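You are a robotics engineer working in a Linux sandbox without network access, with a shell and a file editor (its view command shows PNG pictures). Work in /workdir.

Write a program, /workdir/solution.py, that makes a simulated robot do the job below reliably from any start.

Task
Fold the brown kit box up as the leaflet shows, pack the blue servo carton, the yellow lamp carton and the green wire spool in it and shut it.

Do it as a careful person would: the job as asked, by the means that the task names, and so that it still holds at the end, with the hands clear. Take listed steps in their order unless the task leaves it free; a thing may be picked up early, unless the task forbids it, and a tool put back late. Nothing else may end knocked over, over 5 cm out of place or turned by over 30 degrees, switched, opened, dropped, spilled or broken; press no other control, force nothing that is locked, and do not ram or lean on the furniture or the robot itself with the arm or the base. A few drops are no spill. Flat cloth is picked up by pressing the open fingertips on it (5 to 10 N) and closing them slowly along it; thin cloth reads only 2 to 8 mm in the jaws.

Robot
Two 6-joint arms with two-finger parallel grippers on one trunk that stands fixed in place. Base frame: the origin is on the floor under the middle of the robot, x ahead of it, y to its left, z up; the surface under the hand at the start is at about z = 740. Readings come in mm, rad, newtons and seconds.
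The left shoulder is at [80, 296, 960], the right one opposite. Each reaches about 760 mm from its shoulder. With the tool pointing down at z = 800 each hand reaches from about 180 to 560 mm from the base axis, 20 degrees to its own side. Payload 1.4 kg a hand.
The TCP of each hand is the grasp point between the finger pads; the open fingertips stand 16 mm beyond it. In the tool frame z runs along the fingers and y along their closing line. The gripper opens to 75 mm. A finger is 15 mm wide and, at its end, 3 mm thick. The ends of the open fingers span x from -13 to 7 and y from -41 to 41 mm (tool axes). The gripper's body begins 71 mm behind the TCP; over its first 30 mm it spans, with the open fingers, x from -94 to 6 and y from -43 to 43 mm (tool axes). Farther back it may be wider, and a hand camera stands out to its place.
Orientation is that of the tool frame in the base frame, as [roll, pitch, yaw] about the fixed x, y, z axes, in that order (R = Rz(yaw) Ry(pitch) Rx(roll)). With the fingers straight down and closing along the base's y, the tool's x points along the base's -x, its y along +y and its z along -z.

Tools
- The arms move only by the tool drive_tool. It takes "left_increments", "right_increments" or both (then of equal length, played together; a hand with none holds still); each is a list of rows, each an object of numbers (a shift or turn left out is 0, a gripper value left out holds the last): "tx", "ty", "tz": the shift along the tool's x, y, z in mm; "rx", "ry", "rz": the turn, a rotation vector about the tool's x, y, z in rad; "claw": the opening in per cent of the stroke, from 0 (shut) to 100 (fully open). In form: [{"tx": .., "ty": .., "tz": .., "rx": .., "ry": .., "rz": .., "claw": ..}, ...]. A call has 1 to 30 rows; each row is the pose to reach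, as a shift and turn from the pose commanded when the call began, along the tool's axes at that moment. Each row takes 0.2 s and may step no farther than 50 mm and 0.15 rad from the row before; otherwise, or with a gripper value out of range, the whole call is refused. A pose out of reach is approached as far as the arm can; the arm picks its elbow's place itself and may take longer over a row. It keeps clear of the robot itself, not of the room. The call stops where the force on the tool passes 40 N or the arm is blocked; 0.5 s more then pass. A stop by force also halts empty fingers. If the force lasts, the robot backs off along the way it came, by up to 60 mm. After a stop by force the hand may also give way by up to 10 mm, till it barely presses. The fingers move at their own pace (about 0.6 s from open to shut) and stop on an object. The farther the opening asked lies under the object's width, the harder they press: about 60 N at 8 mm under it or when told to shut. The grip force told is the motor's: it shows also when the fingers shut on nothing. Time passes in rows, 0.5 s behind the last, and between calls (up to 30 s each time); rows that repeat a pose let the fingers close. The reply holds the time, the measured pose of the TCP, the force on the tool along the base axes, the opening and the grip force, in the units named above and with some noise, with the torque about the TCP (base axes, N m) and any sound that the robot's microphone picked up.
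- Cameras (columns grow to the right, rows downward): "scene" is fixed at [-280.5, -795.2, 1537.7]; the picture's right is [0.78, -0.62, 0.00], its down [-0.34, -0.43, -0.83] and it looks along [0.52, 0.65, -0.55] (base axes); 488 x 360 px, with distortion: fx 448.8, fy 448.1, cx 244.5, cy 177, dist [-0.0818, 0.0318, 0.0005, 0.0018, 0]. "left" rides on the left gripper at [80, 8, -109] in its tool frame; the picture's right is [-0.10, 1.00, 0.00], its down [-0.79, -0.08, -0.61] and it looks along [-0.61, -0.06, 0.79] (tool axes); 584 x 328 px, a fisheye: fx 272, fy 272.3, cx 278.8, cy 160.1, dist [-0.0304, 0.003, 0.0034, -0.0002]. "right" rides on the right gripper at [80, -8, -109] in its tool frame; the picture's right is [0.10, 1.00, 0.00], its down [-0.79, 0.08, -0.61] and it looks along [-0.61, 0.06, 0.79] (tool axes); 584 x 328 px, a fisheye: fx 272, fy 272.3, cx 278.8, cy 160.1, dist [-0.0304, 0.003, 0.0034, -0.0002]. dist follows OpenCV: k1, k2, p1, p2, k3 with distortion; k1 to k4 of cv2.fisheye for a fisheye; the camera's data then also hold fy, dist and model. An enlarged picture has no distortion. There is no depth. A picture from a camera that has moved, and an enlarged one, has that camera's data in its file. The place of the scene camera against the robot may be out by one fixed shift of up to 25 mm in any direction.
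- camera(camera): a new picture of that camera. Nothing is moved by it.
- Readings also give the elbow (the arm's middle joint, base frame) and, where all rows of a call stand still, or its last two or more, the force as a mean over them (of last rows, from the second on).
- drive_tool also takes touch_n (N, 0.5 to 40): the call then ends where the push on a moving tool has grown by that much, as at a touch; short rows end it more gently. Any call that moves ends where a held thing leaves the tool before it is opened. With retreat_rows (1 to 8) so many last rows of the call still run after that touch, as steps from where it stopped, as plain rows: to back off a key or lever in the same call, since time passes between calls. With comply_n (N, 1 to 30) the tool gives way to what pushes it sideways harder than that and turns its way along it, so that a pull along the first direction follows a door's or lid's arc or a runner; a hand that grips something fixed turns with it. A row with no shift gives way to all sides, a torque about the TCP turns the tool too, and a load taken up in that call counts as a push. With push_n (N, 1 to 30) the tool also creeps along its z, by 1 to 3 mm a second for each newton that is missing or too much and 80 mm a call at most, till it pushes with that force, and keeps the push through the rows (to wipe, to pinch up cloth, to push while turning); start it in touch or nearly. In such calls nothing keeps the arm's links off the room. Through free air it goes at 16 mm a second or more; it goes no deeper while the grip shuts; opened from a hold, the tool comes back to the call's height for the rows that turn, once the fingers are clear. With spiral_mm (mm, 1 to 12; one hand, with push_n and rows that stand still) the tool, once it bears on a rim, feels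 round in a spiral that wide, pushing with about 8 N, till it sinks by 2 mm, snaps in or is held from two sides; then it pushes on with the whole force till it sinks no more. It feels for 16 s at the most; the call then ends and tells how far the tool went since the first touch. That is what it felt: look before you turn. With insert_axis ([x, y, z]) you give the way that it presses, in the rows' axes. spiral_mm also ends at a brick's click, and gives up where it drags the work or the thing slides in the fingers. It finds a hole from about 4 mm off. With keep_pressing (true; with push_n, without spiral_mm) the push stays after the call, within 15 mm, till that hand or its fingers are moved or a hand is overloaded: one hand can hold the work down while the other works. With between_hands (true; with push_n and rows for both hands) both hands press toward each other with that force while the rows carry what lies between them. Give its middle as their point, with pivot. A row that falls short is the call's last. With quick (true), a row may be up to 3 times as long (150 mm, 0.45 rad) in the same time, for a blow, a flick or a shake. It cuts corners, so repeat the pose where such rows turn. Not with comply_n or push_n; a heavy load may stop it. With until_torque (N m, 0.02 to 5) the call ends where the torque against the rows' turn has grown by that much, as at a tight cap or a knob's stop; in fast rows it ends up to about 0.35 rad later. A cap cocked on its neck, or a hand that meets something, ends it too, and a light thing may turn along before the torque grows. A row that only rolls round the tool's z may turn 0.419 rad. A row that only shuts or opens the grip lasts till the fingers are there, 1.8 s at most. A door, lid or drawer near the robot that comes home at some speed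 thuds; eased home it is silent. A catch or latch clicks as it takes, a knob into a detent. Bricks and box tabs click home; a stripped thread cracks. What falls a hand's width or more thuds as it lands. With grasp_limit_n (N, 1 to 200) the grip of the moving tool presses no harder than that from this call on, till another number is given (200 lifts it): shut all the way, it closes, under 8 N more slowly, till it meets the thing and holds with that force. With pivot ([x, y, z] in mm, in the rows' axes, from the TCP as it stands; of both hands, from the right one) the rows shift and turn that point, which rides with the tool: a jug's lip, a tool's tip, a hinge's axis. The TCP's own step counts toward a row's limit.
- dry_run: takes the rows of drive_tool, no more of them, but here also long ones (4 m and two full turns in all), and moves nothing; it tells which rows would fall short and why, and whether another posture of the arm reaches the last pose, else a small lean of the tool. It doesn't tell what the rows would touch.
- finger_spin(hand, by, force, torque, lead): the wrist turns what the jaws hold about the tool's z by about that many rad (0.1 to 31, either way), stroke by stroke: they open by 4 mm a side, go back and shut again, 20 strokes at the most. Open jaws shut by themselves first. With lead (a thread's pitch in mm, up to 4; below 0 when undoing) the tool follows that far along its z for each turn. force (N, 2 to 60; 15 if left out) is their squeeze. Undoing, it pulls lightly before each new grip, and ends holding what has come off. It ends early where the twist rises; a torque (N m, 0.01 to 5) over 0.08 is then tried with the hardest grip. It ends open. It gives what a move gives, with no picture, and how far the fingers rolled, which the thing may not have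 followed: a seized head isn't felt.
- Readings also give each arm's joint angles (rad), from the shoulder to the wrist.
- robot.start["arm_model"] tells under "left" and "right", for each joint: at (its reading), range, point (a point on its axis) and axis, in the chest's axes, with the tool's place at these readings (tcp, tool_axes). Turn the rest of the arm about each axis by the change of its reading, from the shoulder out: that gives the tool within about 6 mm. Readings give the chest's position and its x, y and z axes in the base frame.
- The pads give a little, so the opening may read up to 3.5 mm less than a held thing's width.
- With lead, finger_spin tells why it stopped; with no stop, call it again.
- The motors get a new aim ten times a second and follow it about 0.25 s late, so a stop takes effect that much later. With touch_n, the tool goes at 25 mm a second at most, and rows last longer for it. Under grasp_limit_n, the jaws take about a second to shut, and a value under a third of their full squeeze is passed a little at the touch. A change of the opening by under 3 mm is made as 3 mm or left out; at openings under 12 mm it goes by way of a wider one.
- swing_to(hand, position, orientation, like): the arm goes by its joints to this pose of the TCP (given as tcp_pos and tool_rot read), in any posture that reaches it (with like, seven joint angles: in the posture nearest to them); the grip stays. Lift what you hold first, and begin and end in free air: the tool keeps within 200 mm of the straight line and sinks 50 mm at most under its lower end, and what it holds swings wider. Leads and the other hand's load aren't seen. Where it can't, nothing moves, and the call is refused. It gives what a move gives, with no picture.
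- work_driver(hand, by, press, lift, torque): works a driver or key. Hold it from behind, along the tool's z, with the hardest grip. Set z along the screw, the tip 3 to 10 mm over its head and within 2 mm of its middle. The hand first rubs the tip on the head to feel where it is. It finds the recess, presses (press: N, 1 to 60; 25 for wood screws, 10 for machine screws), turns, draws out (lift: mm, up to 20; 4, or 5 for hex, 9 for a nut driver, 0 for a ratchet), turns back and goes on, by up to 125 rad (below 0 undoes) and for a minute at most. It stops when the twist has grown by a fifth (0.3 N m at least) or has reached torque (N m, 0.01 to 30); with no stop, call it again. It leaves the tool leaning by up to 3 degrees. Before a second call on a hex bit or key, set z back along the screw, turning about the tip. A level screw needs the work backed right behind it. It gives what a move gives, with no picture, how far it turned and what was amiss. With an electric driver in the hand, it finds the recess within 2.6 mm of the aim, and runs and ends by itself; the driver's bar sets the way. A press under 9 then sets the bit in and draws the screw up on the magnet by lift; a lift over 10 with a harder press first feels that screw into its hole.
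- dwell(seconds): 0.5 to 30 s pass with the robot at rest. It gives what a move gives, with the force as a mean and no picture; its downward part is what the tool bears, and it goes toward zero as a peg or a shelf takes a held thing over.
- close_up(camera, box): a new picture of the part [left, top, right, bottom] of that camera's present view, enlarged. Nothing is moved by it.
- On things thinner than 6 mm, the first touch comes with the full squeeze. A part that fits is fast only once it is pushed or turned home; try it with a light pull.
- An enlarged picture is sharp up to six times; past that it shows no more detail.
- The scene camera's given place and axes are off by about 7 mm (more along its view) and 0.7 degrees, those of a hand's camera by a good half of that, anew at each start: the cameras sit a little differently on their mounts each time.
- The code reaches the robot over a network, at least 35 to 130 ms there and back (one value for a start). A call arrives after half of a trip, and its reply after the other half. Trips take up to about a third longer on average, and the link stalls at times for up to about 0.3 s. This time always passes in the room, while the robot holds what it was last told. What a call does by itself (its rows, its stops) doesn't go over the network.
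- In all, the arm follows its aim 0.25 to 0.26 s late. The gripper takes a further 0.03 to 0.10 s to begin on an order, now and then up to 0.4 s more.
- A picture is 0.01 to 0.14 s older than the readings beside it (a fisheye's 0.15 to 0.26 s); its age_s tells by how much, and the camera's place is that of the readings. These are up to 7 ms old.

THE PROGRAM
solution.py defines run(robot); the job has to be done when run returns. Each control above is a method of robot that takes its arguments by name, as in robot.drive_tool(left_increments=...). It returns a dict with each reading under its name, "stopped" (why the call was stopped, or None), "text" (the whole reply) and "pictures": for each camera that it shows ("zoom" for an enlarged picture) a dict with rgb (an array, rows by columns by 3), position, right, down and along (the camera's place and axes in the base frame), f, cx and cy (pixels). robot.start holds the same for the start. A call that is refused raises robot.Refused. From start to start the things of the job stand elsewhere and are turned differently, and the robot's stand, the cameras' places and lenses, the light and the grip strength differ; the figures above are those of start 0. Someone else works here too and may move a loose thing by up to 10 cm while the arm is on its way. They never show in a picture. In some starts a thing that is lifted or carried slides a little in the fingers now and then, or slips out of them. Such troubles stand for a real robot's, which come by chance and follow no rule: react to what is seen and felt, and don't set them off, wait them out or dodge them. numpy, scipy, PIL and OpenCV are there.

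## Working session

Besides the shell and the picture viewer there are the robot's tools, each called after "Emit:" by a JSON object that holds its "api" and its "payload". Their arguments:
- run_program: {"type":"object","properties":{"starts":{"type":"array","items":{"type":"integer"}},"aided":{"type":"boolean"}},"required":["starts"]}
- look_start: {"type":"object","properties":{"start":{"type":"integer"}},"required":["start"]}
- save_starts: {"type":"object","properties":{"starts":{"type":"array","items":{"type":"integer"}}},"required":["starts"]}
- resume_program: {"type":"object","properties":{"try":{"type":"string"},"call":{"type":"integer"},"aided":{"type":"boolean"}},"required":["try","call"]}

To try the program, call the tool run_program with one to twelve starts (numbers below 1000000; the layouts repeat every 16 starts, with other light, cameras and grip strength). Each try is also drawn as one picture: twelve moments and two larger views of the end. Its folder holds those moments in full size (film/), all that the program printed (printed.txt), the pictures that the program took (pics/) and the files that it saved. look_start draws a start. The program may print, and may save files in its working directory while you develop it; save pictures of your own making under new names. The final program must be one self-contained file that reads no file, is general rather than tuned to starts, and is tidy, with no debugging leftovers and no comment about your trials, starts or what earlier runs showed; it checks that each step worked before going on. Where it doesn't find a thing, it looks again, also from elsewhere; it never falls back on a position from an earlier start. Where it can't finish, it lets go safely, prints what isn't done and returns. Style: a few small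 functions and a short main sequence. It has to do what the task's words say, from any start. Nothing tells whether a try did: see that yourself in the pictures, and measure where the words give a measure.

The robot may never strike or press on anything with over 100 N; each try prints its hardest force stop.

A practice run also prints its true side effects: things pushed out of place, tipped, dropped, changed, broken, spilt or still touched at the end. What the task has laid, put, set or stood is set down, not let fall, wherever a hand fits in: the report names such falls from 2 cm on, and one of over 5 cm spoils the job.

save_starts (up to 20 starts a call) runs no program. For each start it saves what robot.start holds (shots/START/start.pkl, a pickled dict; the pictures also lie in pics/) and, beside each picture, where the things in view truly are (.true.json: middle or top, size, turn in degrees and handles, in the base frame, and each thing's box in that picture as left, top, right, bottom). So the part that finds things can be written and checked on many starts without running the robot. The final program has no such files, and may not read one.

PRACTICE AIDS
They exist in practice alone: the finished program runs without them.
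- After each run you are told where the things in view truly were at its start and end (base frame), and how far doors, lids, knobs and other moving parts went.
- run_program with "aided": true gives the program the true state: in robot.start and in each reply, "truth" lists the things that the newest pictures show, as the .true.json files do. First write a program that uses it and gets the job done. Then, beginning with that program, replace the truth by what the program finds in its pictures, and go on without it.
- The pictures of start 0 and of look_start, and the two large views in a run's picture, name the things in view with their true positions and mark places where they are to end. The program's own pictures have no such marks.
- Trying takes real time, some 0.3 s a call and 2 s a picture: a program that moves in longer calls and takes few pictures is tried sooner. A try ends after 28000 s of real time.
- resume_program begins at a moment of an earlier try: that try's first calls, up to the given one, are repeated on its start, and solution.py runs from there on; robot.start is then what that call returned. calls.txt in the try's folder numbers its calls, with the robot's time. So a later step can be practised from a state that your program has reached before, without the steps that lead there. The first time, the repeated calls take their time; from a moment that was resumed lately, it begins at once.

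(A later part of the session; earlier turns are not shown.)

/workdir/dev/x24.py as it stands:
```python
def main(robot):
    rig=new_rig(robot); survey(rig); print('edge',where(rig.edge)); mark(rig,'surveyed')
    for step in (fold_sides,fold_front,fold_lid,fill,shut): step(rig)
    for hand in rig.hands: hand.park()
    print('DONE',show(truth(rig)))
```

```bash
cd /workdir/dev; grep -B2 -A2 "ASTRAY" ../runs/074_start{10,14,18,19,25,27,30}/dev.txt | cut -c12-190 | head -70; grep -h -A1 "force on the tool passed" ../runs/074_start*/dev.txt | cut -c1-150; grep -h -B1 "^  apart" ../runs/07[124]_start*/dev.txt | grep see | awk '{print $4}' | tr '\n' ' '
```

```text
_start10/dev.txt-  SAYS 790.1 left hand out of reach, approached as far as the arm can: row 10 (row 10: the arm would meet the robot's body; short by 4.0 mm and 0.017 rad)
_start10/dev.txt-  SAYS 791.4 left hand out of reach, approached as far as the arm can: row 1 (row 1: the arm would meet the robot's body; short by 11.0 mm and 0.035 rad)
_start10/dev.txt:  ASTRAY left [-51.2  17.9 -18.5  -6.3  -7.7   7.9] True
_start10/dev.txt-    see64 l t798 155/26 (356,3,203) wt2 | true (359,4,204) wt6 | amiss l
_start10/dev.txt-PRY inner wall

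_start14/dev.txt-SEAT
_start14/dev.txt-  plan (401,40,359) 0.95 left way None
_start14/dev.txt:  ASTRAY left [-0.4  4.5 -7.9 -0.5 -1.5 -0.3] True
_start14/dev.txt-    see84 l t1077 54/3 (400,39,360)  | true (397,48,359) wt76 iw103 
_start14/dev.txt-  SAYS 1081.2 heard: click, click

_start14/dev.txt-    see96 r t1262 107/10 (444,50,50)  | true (442,57,49)  
_start14/dev.txt-TROUBLE the holding hand came down on something
_start14/dev.txt:  ASTRAY right [-16.3  16.4 -71.3  -9.4  -9.1  -1.1] True
_start14/dev.txt-    see97 r t1272 173/17 (424,6,38) bw38 rbe74 | true (422,13,38) wt95 iw84 rbe90 
_start14/dev.txt-TWIST right lid wing 154

_start18/dev.txt-  SAYS 947.0 stopped in row 8 (left hand): the arm was blocked (hand on something outside); the commanded pose is now the measured one
_start18/dev.txt-     . tilted w27 stopped in row 8 (left hand):  fw0 l-0 rs92 rlw0 ls0
_start18/dev.txt:  ASTRAY left [-7.2 -1.1 -5.5  0.1 -2.7  0.3] True
_start18/dev.txt-    see88 l t955 169/11 (448,-49,194) fw1 rs90 ls0 | true (452,-49,195)  
_start18/dev.txt-PRY left side

_start19/dev.txt-  plan (404,-43,167) -0.41 left way [[414.0, -28.0, 172.0]]
_start19/dev.txt-SLIDE [10. 15.  5.] right side left 0.97
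_start19/dev.txt:  ASTRAY right [-2.4 -0.6 10.7 -2.6  0.4 -0.2] True
_start19/dev.txt-    see102 l t1396 152/50 (405,-42,167)  | true (409,-37,168) wt39 iw72 rfe89 | amiss lf
_start19/dev.txt-     . pinched right side [  8.6 -23.9   1.5] [-0.01, 0.0, -1.0] w2  wt39 iw72 rs90 rfe89 lfe90

_start25/dev.txt-  along 0.0 lean 36 side 1 tilt 42
_start25/dev.txt-  SAYS 130.5 stopped in row 11 (left hand): the force on the tool passed its limit at 40 N (the readings are from after the stop); the commanded pose is now the m
_start25/dev.txt:  ASTRAY left [-6.6  8.  -0.8 -2.1 -1.6  0.2] True
_start25/dev.txt-    see17 l t138 124/22 (483,-29,189) lf-3 rs-2 | true (484,-25,189) rlw0 | amiss l
_start25/dev.txt-PRY right side

_start25/dev.txt-    see140 l t1710 56/30 (385,-76,97) bw50 l44 | true (378,-66,187) bw73 l58 lf45 rbe88 | amiss lf
_start25/dev.txt-  apart [-16.8 -40.4]
_start25/dev.txt:  ASTRAY left [-9.9  1.3 10.3 -0.5 -2.5 -0.1] False
_start25/dev.txt-    see141 l t1716 64/37 (381,-68,188) l90 lf90 | true (381,-68,187) bw74 l58 rbe88 | amiss l
_start25/dev.txt-  apart [  25. -100.]

_start27/dev.txt-  SAYS 982.0 left hand out of reach, approached as far as the arm can: row 9 (row 9: the arm would meet the robot's body; short by 8.0 mm and 0.017 rad)
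_start27/dev.txt-  SAYS 983.3 left hand out of reach, approached as far as the arm can: row 1 (row 1: the arm would meet the robot's body; short by 11.0 mm and 0.035 rad)
_start27/dev.txt:  ASTRAY left [-38.7  37.2 -20.3  -7.9  -3.5   7. ] True
_start27/dev.txt-    see82 l t988 257/44 (379,-64,207) wt2 | true (381,-62,206)  | amiss l
_start27/dev.txt-PRY inner wall

_start27/dev.txt-SEAT
_start27/dev.txt-  plan (407,-94,183) 0.97 right way None
_start27/dev.txt:  ASTRAY right [-1.1 -2.5 -9.5  0.7 -2.1  0.1] True
_start27/dev.txt-    see106 r t1310 56/2 (408,-93,183)  | true (407,-93,183) wt82 iw98 
_start27/dev.txt-     . seated   

_start27/dev.txt-    see120 r t1506 111/12 (421,-6,56)  | true (422,-6,56)  
_start27/dev.txt-TROUBLE the holding hand came down on something
_start27/dev.txt:  ASTRAY right [-47.6 -19.2 -47.6   0.  -10.6   2.5] True
_start27/dev.txt-    see121 r t1518 17/140 (423,-6,56) bw49 l26 | true (419,-38,52) bw38 l20 | amiss wt iw bw rs ls lbe llw
_start27/dev.txt-    see122 r t1521 7/91 (422,-5,56)  | true (419,-38,52) l20 | amiss wt rs rbe rlw ls lbe

_start30/dev.txt-     . [  9.2  -0.  -19.8] [-1.  -0.5  0.8] lag[ 3.9 -3.2 -1.5] [ 2.7 -2.7 -0.2]   ls151 lfe-40 lbe-39
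_start30/dev.txt-     . held   ls161 lfe-78 lbe-78
_start30/dev.txt:  ASTRAY right [-5.9  8.5 -3.8 -0.9 -1.  -0.6] False
_start30/dev.txt-    see68 r t780 132/1 (386,-41,152) ls95 lfe-43 lbe-43 | true (385,-36,152)  
_start30/dev.txt-MARK sides 782.0 (386,-41,152) rs89 rfe-40 rbe-40 ls95 lfe-43 lbe-43
  SAYS 129.4 stopped in row 10 (right hand): the force on the tool passed its limit at 40 N (the readings are from after the stop); the commanded pose
    see17 r t137 167/9 (423,-102,196) rs5 | true (428,-104,196)  
--
  SAYS 168.2 stopped in row 1 (right hand): the force on the tool passed its limit at 40 N (the readings are from after the stop); the commanded pose 
    see19 r t174 153/11 (432,-73,141) rs22 | true (435,-71,141)  
--
  SAYS 1174.6 stopped in row 2 (right hand): the force on the tool passed its limit at 40 N (the readings are from after the stop); the commanded pose
     . held   wt81 iw98 l-0
--
  SAYS 130.5 stopped in row 11 (left hand): the force on the tool passed its limit at 40 N (the readings are from after the stop); the commanded pose 
  ASTRAY left [-6.6  8.  -0.8 -2.1 -1.6  0.2] True
--
  SAYS 1084.2 stopped in row 2 (left hand): the force on the tool passed its limit at 40 N (the readings are from after the stop); the commanded pose 
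    see87 l t1094 83/18 (394,-61,158) fw90 wt90 iw90 rs89 rfe90 ls95 lfe90 | true (394,-57,159) wt80 iw99 
--
  SAYS 155.0 stopped in row 11 (left hand): the force on the tool passed its limit at 40 N (the readings are from after the stop); the commanded pose 
    see19 l t163 181/23 (453,79,162) rs16 | true (453,85,162)  | amiss l
101/10 117/25 173/31 185/33 122/11 222/15 99/9 91/9 88/21 228/21 101/12 176/25 156/41 253/36 217/48 209/24 221/29 104/8 213/27 192/28 89/15 93/7 183/13 89/7 262/51 212/35 97/6 97/8 237/70 94/53 193/42 112/40 164/42 101/42 142/19 133/32 209/69 172/49 232/22 176/29 212/17 210/29 211/31 99/23 104/14 243/32 187/26 90/6 105/12 178/25 84/22 99/10 227/24 79/1 176/15 91/8 148/24 87/6 158/26 110/9 216/13 84/10 176/11 83/4 193/23 208/49 167/14 89/15 80/9 161/22 114/13 162/34 167/25 215/78 212/30 204/32 78/10 231/48 70/19 192/38 156/34 184/31 198/44 181/97 181/43 240/57 195/42 185/79 216/74 205/61 187/26 215/50 201/33 173/32 203/63 85/11 87/6 72/22 91/1 83/18 8/100 56/30 64/37 140/25 224/43 98/4 207/15 95/12 83/4 228/38 216/43 115/10 198/20 209/18 119/10 149/12 83/2 153/3 
```

```bash
cd /workdir/dev; for f in p4_hand p5_see p6_fold p7_lid p8_pack p9_main; do cp $f.py old_${f}_074.py; done; head -22 p1_geom.py; grep -h "out of reach, appr" ../runs/07*/dev.txt | cut -c1-230 | sed -E 's/^ *SAYS [0-9.]+ //' | head -12; cat t54.py | head -30; cat sim.py | head -60
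```

```text
from copy import copy
from functools import cached_property
from typing import Callable, NamedTuple

import cv2
import numpy as np
from numpy.linalg import inv, norm
from scipy.ndimage import map_coordinates, minimum_filter1d
from scipy.spatial.transform import Rotation

TABLE_Z = 740.0
X, Y, Z = np.eye(3)
CROSS = np.swapaxes(np.cross(np.eye(3)[:, None], np.eye(3)), 1, 2)


# ---------------------------------------------------------------- rigid frames

def frame(position=(0, 0, 0), rotation=np.eye(3)):
    """One pose, or an array of poses."""
    T = np.zeros(np.broadcast_shapes(np.shape(position)[:-1], np.shape(rotation)[:-2]) + (4, 4))
    T[..., :3, :3], T[..., :3, 3], T[..., 3, 3] = rotation, position, 1
    return T
left hand out of reach, approached as far as the arm can: row 5 (row 5: joint 4 at its end (1 is at the shoulder); short by 20.0 mm and 0.0 rad)
left hand out of reach, approached as far as the arm can: row 3 (row 3: joint 4 at its end (1 is at the shoulder); short by 8.0 mm and 0.0 rad)
right hand out of reach, approached as far as the arm can: row 16 (row 16: the arm would meet the robot's body; short by 34.0 mm and 0.087 rad)
right hand out of reach, approached as far as the arm can: row 2 (row 2: joint 4 at its end (1 is at the shoulder); short by 9.0 mm and 0.0 rad)
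right hand out of reach, approached as far as the arm can: row 5 (row 5: joint 4 at its end (1 is at the shoulder); short by 16.0 mm and 0.0 rad)
left hand out of reach, approached as far as the arm can: row 4 (row 4: the arm would meet the robot's body; short by 3.0 mm and 0.017 rad)
left hand out of reach, approached as far as the arm can: row 1 (row 1: the arm would meet the robot's body; short by 26.0 mm and 0.07 rad)
left hand out of reach, approached as far as the arm can: row 1 (row 1: the arm would meet the robot's body; short by 14.0 mm and 0.035 rad)
left hand out of reach, approached as far as the arm can: row 1 (row 1: the arm would meet the robot's body; short by 9.0 mm and 0.017 rad)
left hand out of reach, approached as far as the arm can: row 1 (row 1: the arm would meet the robot's body; short by 23.0 mm and 0.122 rad)
left hand out of reach, approached as far as the arm can: row 7 (row 7: the arm would meet the robot's body; short by 7.0 mm and 0.017 rad)
left hand out of reach, approached as far as the arm can: row 1 (row 1: the arm would meet the robot's body; short by 11.0 mm and 0.017 rad)
from top import *
import time
class R(Fake):
    def dwell(s,**k): return s.start
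rig=load_state(R(8),'072_start8/end.pkl')
print(where(rig.box.pose),show(rig.box),where(rig.edge),where(rig.things['leaflet'].pose@inv(LEAFLET_LEAN)))
class Stop(Exception): pass
def tp(rig,work,hold,panel):
    st=np.array(STATIONS[panel]); offs=rig.random.normal(0,(45,70,20),(600,3))*np.linspace(0,2,600)[:,None]
    free,over=room_at(rig,st+offs); print('free',(free>14).sum(),'here',room_at(rig,place_of(rig.box)))
    stages=work.stages_for(rig.box); ims=[drig(rig,'now')]
    for n in np.flatnonzero(free>14)[:60]:
        pose=level(*(st+offs[n]),TABLE_Z)
        moved=[s._replace(box=s.box.at(pose),pose=pose@inv(rig.box.pose)@s.pose) for s in stages]
        p=share_out(rig,moved,work,hold,-3)
        print((st+offs[n]).round(),free[n].round(),round(p.merit,2),way_to(rig,st+offs[n]) is not None if p.hand else '',end=' | ')
    im=drig(rig,'station'); dbox(im,rig.box.at(level(*st,740)),(0,0,255)); cv2.imwrite('/workdir/v/a.png',cv2.resize(np.hstack([ims[0],im]),None,fx=1.5,fy=1.5))
    raise Stop
S.take_places=tp
try: S.twist(rig,'left lid wing',154)
except Stop: pass
"""kinematic dry run of the whole job on a layout"""
from top import *
import time,traceback
LEAF[4]=level(429,-334,215,740); LEAF[13]=level(296,-399,213,740)
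def setup(i):
    rig=world(i); rig.edge=LEAF[i]@level(0,-388,90) if i!=13 else level(237,0,312,740); rig.robot.r['text']='click'
    for h in rig.hands: h.mount=h.mount
    return rig
def observe(hand): hand.rig.doubt=dict.fromkeys(CREASES,1.); return Fit(0,0,0,np.array([100]),np.array([0]))
def look_for(h,n):
    r=h.rig
    if r.locked and leeway(r,n,r.things[n].pose)>0: r.packed[n]=inv(r.box.pose)@r.things[n].pose
    return True
S.tell_apart=lambda h,*s:(setattr(h.rig,'box',h.rig.box.folded(s[0])),setattr(h.rig,'clicks',2),s[0])[2]
S.observe=observe; S.inspect=lambda h,*n:observe(h); S.look_for=look_for; S.find_item=lambda rig,n,*v:rig.things[n]; Hand.view=lambda h:None; S.log_view=lambda *a:None; S.mark=lambda rig,tag:OUT.append(f'MARK {tag} t{rig.robot.t:.0f} cpu{time.process_time()-T0[0]:.0f}'); S.trace=lambda *a:None
op=Hand.opening; HELD=[None]; GW=[0]; pk=S.pick
def pick(h,n,g,w): GW[0]=w; return pk(h,n,g,w)
S.pick=pick
def opening(h):
    w=op(h)
    if w<1 and hasattr(h,'goal'):
        for n in ITEMS:
            if n in h.rig.things and norm(h.rig.things[n].pose[:3,3]-h.goal[:3,3])<45: HELD[0]=n
        if HELD[0]: return GW[0]
    elif w>1: HELD[0]=None
    return w
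Hand.opening=opening
def review(h,a):
    a={k:min(v,31) if k in SIDES and h.rig.box.angles[k]<32 and v<45 else v for k,v in a.items()}
    if set(a)==set(SIDES): a={}
    h.rig.box=h.rig.box.folded(a|h.rig.locked)
S.review=review
OUT=[]; T0=[0]
S.print=lambda *a,**k:OUT.append(' '.join(map(str,a)))
def brief():
    s=''
    for l in OUT:
        w=l.split()
        if w[0] in('PRY','PUSH','TURN','ROLL','RAISE','TWIST','SHUT','SEAT','SQUEEZE'): s+=' '+w[0][:2]+''.join(x[0] for x in w[1:] if not x.isdigit())
        elif w[0]=='plan': s+=':'+('X' if w[2]=='-inf' else '%.1f%s'%(float(w[2]),w[3][0]))+('' if w[-1]=='None' else '>'+str([int(v) for v in eval(l.split('way ')[1])[-1]]).replace(' ',''))
        elif w[0]=='SLIDE': s+='~'
        elif w[0]=='TRANSFER': s+=f' T{w[1][0]}{w[4]}'+('L' if ', 0, ' in l[:60] else '')
        elif w[0] in('TROUBLE','FAIL'): s+=' !'+l[:70]+'!'
        elif w[0]=='MARK' and w[1]=='end': s+=' '+l
    return s
if __name__=='__main__':
  for i in map(int,sys.argv[1:]):
    OUT.clear(); T0[0]=time.process_time(); rig=setup(i%16); rig.random=np.random.default_rng(i//16); ims=[]
    try:
        for step in (fold_sides,fold_front,fold_lid,fill,shut): step(rig); ims.append(drig(rig,i))
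    except Trouble as e: OUT.append(f'FAIL {e}')
    except Exception: traceback.print_exc()
    S.mark(rig,'end'); open(f'sim_{i}.txt','w').write('\n'.join(OUT)); print(i,brief(),flush=True); pickle.dump(ims+[drig(rig,i)],open(f'sim_{i}.pkl','wb'))
```

```bash
cd /workdir/dev; wc -l p*.py x_common.py x24.py; cat p4_hand.py
```

```text
   191 p1_geom.py
   107 p2_cam.py
    78 p3_box.py
   250 p4_hand.py
   350 p5_see.py
   193 p5_survey.py
   514 p6_fold.py
   109 p7_lid.py
   217 p8_pack.py
   126 p9_main.py
    86 x_common.py
     5 x24.py
  2226 total


# ---------------------------------------------------------------- the hands

FURNITURE = {"table": Block(np.eye(4), (-2000, -2000, 0), (2000, 2000, TABLE_Z)),
             "shelf": Block(np.eye(4), (-200, -445, 805), (192, 445, 885)),
             "trunk": Block(np.eye(4), (-200, -110, 0), (80, 110, 2000)),
             "left post": Block(np.eye(4), (10, 250, 885), (115, 350, 1000)),
             "right post": Block(np.eye(4), (10, -350, 885), (115, -250, 1000))}


class Trouble(Exception):
    """A move did not work, or cannot be done as things stand."""


class Stage(NamedTuple):
    """A moment in a hand's work: the box's state, the tool's pose or a choice of poses, its opening and its push."""
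    box: Box
    pose: np.ndarray
    width: float = 0
    force: np.ndarray = np.zeros(3)


class Work(NamedTuple):
    """A choice of paths for a hand: their stages for a given box, what the fingers may touch, and each path's cost."""
    stages_for: Callable
    touched: list
    cost: np.ndarray

    def path(self, box, n):
        return [stage._replace(pose=stage.pose[n]) for stage in self.stages_for(box)]


def linger(rows, count):
    return rows + rows[-1:] * count


class Hand:
    """One arm. Poses are true poses in the base frame; the readings' errors are calibrated out."""

    STIFFNESS = np.array([80.0, 80.0, 80.0, 10.0, 10.0, 10.0])
    FLEX = np.array([0, 0.0005, 0.002, 0.008, 0.008, 0])
    FRICTION = np.array([0.003, 0.006, 0.004, 0.003, 0.003, 0.004])
    MOST_YIELD = 0.29

    def __init__(self, rig, side):
        start = rig.robot.start
        self.rig, self.side, self.nominal, self.chain = rig, side, Chain(start, side), Chain(start, side)
        self.lead, self.load = np.zeros((2, 6))
        self.command = self.reading()
        self.goal, self.width, self.unsure = self.pose(), self.opening(), True
        self.mount = inv(self.reading()) @ camera_pose(start["pictures"][side])
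        self.lens = start["pictures"][side]
        self.grey = table_grey(self.lens["rgb"])

    @property
    def other(self):
        return self.rig.hands[self.side == "left"]

    def pointing(self, position, tilt, roll):
        """The pose in which the fingers point down and, by the tilt, away from the arm's base."""
        away = np.asarray(position)[..., :2] - self.chain.base
        heading = np.degrees(np.arctan2(away[..., 1], away[..., 0]))
        return frame(position, rot(Z, heading) @ rot(Y, 180 - tilt) @ rot(Z, roll))

    def reading(self):
        rotation = Rotation.from_euler("xyz", self.rig.reply[self.side + "_tool_rot"])
        return frame(self.rig.reply[self.side + "_tcp_pos"], rotation.as_matrix())

    def opening(self):
        return self.rig.reply[self.side + "_gripper_width"]

    def balls(self, pose=None):
        return self.chain.balls(self.goal if pose is None else pose, self.width)

    def torque(self):
        """What the joints press with, from how far they trail their command."""
        lag = self.nominal.solve(self.command)[0] - self.nominal.solve(self.reading())[0]
        return self.STIFFNESS * (lag - np.clip(lag, -0.008, 0.008))

    def pose(self, reading=None):
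        """The true pose now, or for an earlier reading in free air."""
        reading, torque = (self.reading(), self.torque()) if reading is None else (reading, 0)
        q = self.nominal.solve(reading)[0]
        return self.chain.pose(q + self.FLEX * (self.chain.gravity(q) - torque)) @ inv(self.nominal.pose(q)) @ reading

    def command_for(self, pose):
        q = self.chain.solve(pose)[0]
        aim = q - self.FLEX * (self.chain.gravity(q) - self.load) + self.lead + self.load / self.STIFFNESS
        return self.nominal.pose(aim) @ inv(self.chain.pose(q)) @ pose

    def plan(self, pose, width=None, force=(0, 0, 0), point=(0, 0, TIP_Z), step=20.0):
        """Commands and openings that lead to a pose in which the tool's point presses with a force.

        Each joint is led by what its friction holds it back, and by what it yields under the force."""
        width = self.width if width is None else width
        q, end = self.chain.solve(self.goal)[0], self.chain.solve(pose)[0]
        J = self.chain.jacobian(end)
        load = J.T @ np.r_[force, np.cross(pose[:3, :3] @ point, force)] / 1000
        load /= max(1, norm(J[3:] @ (load / self.STIFFNESS)) / self.MOST_YIELD)
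        d, give = log6(inv(self.goal) @ pose), J @ ((load - self.load) / self.STIFFNESS)
        count = int(max((norm(d[:3]) + norm(give[:3])) / step, (norm(d[3:]) + norm(give[3:])) / min(0.125, step * 0.008),
                        abs(width - self.width) / 40)) + 1
        start, rows = (self.goal, self.load, self.width), []
        for k in np.arange(1, count + 1) / count:
            self.goal = start[0] @ exp6(d * k)
            self.load, self.width = start[1] + k * (load - start[1]), start[2] + k * (width - start[2])
            last, q = q, self.chain.solve(self.goal)[0]
            self.lead = np.clip(self.lead + 2 * (q - last), -self.FRICTION, self.FRICTION)
            rows.append((self.command_for(self.goal), self.width))
        return rows

    def take_bearings(self):
        """After a stop, the commanded pose is about the measured one."""
        self.command, self.load, self.unsure = self.reading(), np.zeros(6), True
        self.goal = self.pose()

    def increments(self, rows):
        steps = [[*log6(inv(self.command) @ command), np.clip(width / 0.75, 0, 100)] for command, width in rows]
        self.command = rows[-1][0]
        return {self.side + "_increments": [dict(zip(("tx", "ty", "tz", "rx", "ry", "rz", "claw"), map(float, s))) for s in steps]}

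    def drive(self, rows, grip=200, others=()):
        """Play the rows, along with those of the other hand; False where the robot stopped them."""
        count = max(len(rows), len(others))
        jobs = [(hand, own + own[-1:] * (count - len(own))) for hand, own in ((self, rows), (self.other, others)) if own]
        for k in range(0, count, 30):
            call = {key: value for hand, own in jobs for key, value in hand.increments(own[k:k + 30]).items()}
            self.rig.ask("drive_tool", **call, grasp_limit_n=grip)
            cut = [hand for hand in self.rig.hands if self.rig.reply["stopped"] or f"{hand.side} hand out of reach" in self.rig.reply["text"]]
            for hand in cut:
                hand.take_bearings()
            if cut:
                return False
        return True

    def shortfall(self, point):
        """The force that would take the tool's point the rest of the way to its goal."""
        J = self.chain.jacobian(self.chain.solve(self.goal)[0])
        J = J[:3] + np.cross(J[3:].T, self.goal[:3, :3] @ point).T
        return np.linalg.solve(J / self.STIFFNESS @ J.T / 1000, apply(self.goal, point) - apply(self.pose(), point))

    def move(self, *poses, grip=200, **how):
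        return self.drive([row for pose in poses for row in self.plan(pose, **how)], grip)

    def swing(self, pose):
        """Go through free air by the joints; this also makes the commanded pose known."""
        self.goal, self.unsure, (self.lead, self.load) = pose, False, np.zeros((2, 6))
        self.command = self.command_for(pose)
        self.rig.ask("swing_to", hand=self.side, position=self.command[:3, 3].tolist(),
                     orientation=Rotation.from_matrix(self.command[:3, :3]).as_euler("xyz").tolist())

    def clearance(self, poses, width, box, touched=()):
        """Least distance to the box and the other things; the fingers may touch the named ones."""
        balls, blocks = self.chain.balls(poses, width)[..., :-Chain.UPPER_BALLS, :], {**box.blocks(), **self.rig.things}
        near = distances(blocks.values(), balls[..., :3])
        near[..., :Chain.FINGER_BALLS, [name in touched for name in blocks]] = np.inf
        return (near.min(-1) - balls[..., 3]).min(-1)

    def shortlist(self, stages, touched, cost, least=-np.inf, margin=6):
        """The paths through the stages that this arm can follow, best first, and their ease: 1 is easy, 0 is at a limit.

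        Their ease less their cost is above the least."""
        q, room = self.chain.solve(np.stack([stage.pose for stage in stages], 1))
        ease = np.minimum(np.minimum(room / 0.3, (2.55 - q[..., 2]) / 0.4).min(-1), 1)
        ease[abs(np.diff(q, axis=1)).max((1, 2)) > 2] = 0
        order = np.argsort(cost - ease + self.rig.random.uniform(0, 0.1, len(ease)))
        floor = np.maximum(0, least + cost)
        order, found = order[(ease > floor)[order]], np.zeros(0, int)
        while len(order) and len(found) < 150:
            some, order = order[:200], order[200:]
            for box, poses, width, force in stages:
                if not len(some):
                    break
                ease[some] = np.minimum(ease[some], self.clearance(poses[some], width, box, touched) / margin)
                backed = self.rig.inland(apply(poses[some], (width / 2 * Y, -width / 2 * Y))).max(-1) > 45
                some = some[(ease > floor)[some] & (backed | (force[2] > -8))]
            found = np.r_[found, some]
        found = found[np.argsort((cost - ease)[found])]
        return found, ease[found]

    def route(self, pose, width):
        """Poses along a way by the joints that keeps clear of everything; two bends in it are tried here and there."""
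        start, end = self.chain.solve(self.goal)[0], self.chain.solve(pose)[0]
        avoid, random = self.other.balls(), self.rig.random
        bends, best = np.linspace(start, end, 5)[[1, 3]], (np.inf, None)
        for trial in range(300):
            tried = bends + (trial > 0) * random.normal(0, random.choice((0.05, 0.15, 0.35)), (2, 6)) * random.permutation((trial % 2, 1))[:, None]
            stops = [start, *np.clip(tried, self.chain.low + 0.08, self.chain.high - 0.08), end]
            T = np.concatenate([[self.goal], *map(self.chain.sweep, stops, stops[1:])])
            free = np.minimum(self.clearance(T, width, self.rig.box), gap(self.chain.balls(T, width), avoid) - 20)
            steps = np.arange(len(T))
            lack = np.minimum(25, np.minimum(free[0] + 2 * steps, free[-1] + 2 * steps[::-1]) - 4) - free
            if lack.clip(0).sum() + len(T) / 2 < best[0]:
                bends, best = tried, (lack.clip(0).sum() + len(T) / 2, lack.max(), [*T[1:-1], pose])
            if best[1] <= 0:
                break
        return best[2] if best[1] < 15 else None

    def travel(self, pose, width=None, first=False):
        """Go to a pose by a free way. An idle other hand makes room for that, unless this one has to go first."""
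        for step in (37, 37, 20, 10):
            width = self.width if width is None else width
            way = self.route(pose, width)
            if way is None and not first and not self.other.load.any():
                self.other.park(True)
            elif way and self.move(*way, width=width, step=step):
                if norm(self.pose()[:3, 3] - pose[:3, 3]) > 9: print('  ASTRAY', self.side, log6(inv(self.pose()) @ pose) * [1, 1, 1, 57, 57, 57], self.unsure)
                return self.swing(pose) if self.unsure or norm(self.pose()[:3, 3] - pose[:3, 3]) > 15 else None
        raise Trouble(f"no free way for the {self.side} hand")

    def park(self, first=False):
        homes = self.pointing(np.array([(250, 400, 1000), (250, 320, 1010), (270, 240, 1020)]) * (1, -self.chain.sign, 1), 0, 0)
        home = homes[self.clearance(homes, 75, self.rig.box).clip(max=35).argmax()]
        if norm(log6(inv(self.goal) @ home)) > 1:
            self.travel(home, first=first)

    def let_go(self):
        """If the hand is low enough to be at something, open it a little and draw it back along its fingers."""
        self.take_bearings()
        self.width = self.opening()
        if self.goal[2, 3] < TABLE_Z + 170:
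            self.drive(linger(self.plan(self.goal, min(self.width + 20, 75)), 2))
            self.move(frame(25 * Z) @ self.goal @ frame(-65 * Z))

    def sight(self, pose):
        return Sight(self.lens, pose @ self.mount, np.vstack([self.balls(pose), self.other.balls()]))

    def view(self):
        self.rig.ask("dwell", seconds=0.5)
        picture, pose = self.rig.robot.camera(camera=self.side)["pictures"][self.side], self.pose()
        return View(picture, pose @ self.mount, np.vstack([self.balls(pose), self.other.balls()]), self.grey)


class Rig:
    """The robot, its last readings, and what is known of the box, the table and the things on it."""

    def __init__(self, robot):
        self.robot, self.reply, self.random = robot, robot.start, np.random.default_rng(0)
        self.box, self.doubt, self.locked = Box(np.eye(4)), dict.fromkeys(CREASES, 0.0), {}
        self.things, self.edge, self.clicks, self.packed = dict(FURNITURE), np.eye(4), 0, {}
        self.hands = [Hand(self, "left"), Hand(self, "right")]

    def ask(self, control, **arguments):
        self.reply = getattr(self.robot, control)(**arguments)
        self.clicks += self.reply["text"].count("click")

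    def inland(self, points):
        """How far beyond the table's near edge the points lie."""
        return apply(inv(self.edge), points)[..., 0]
```

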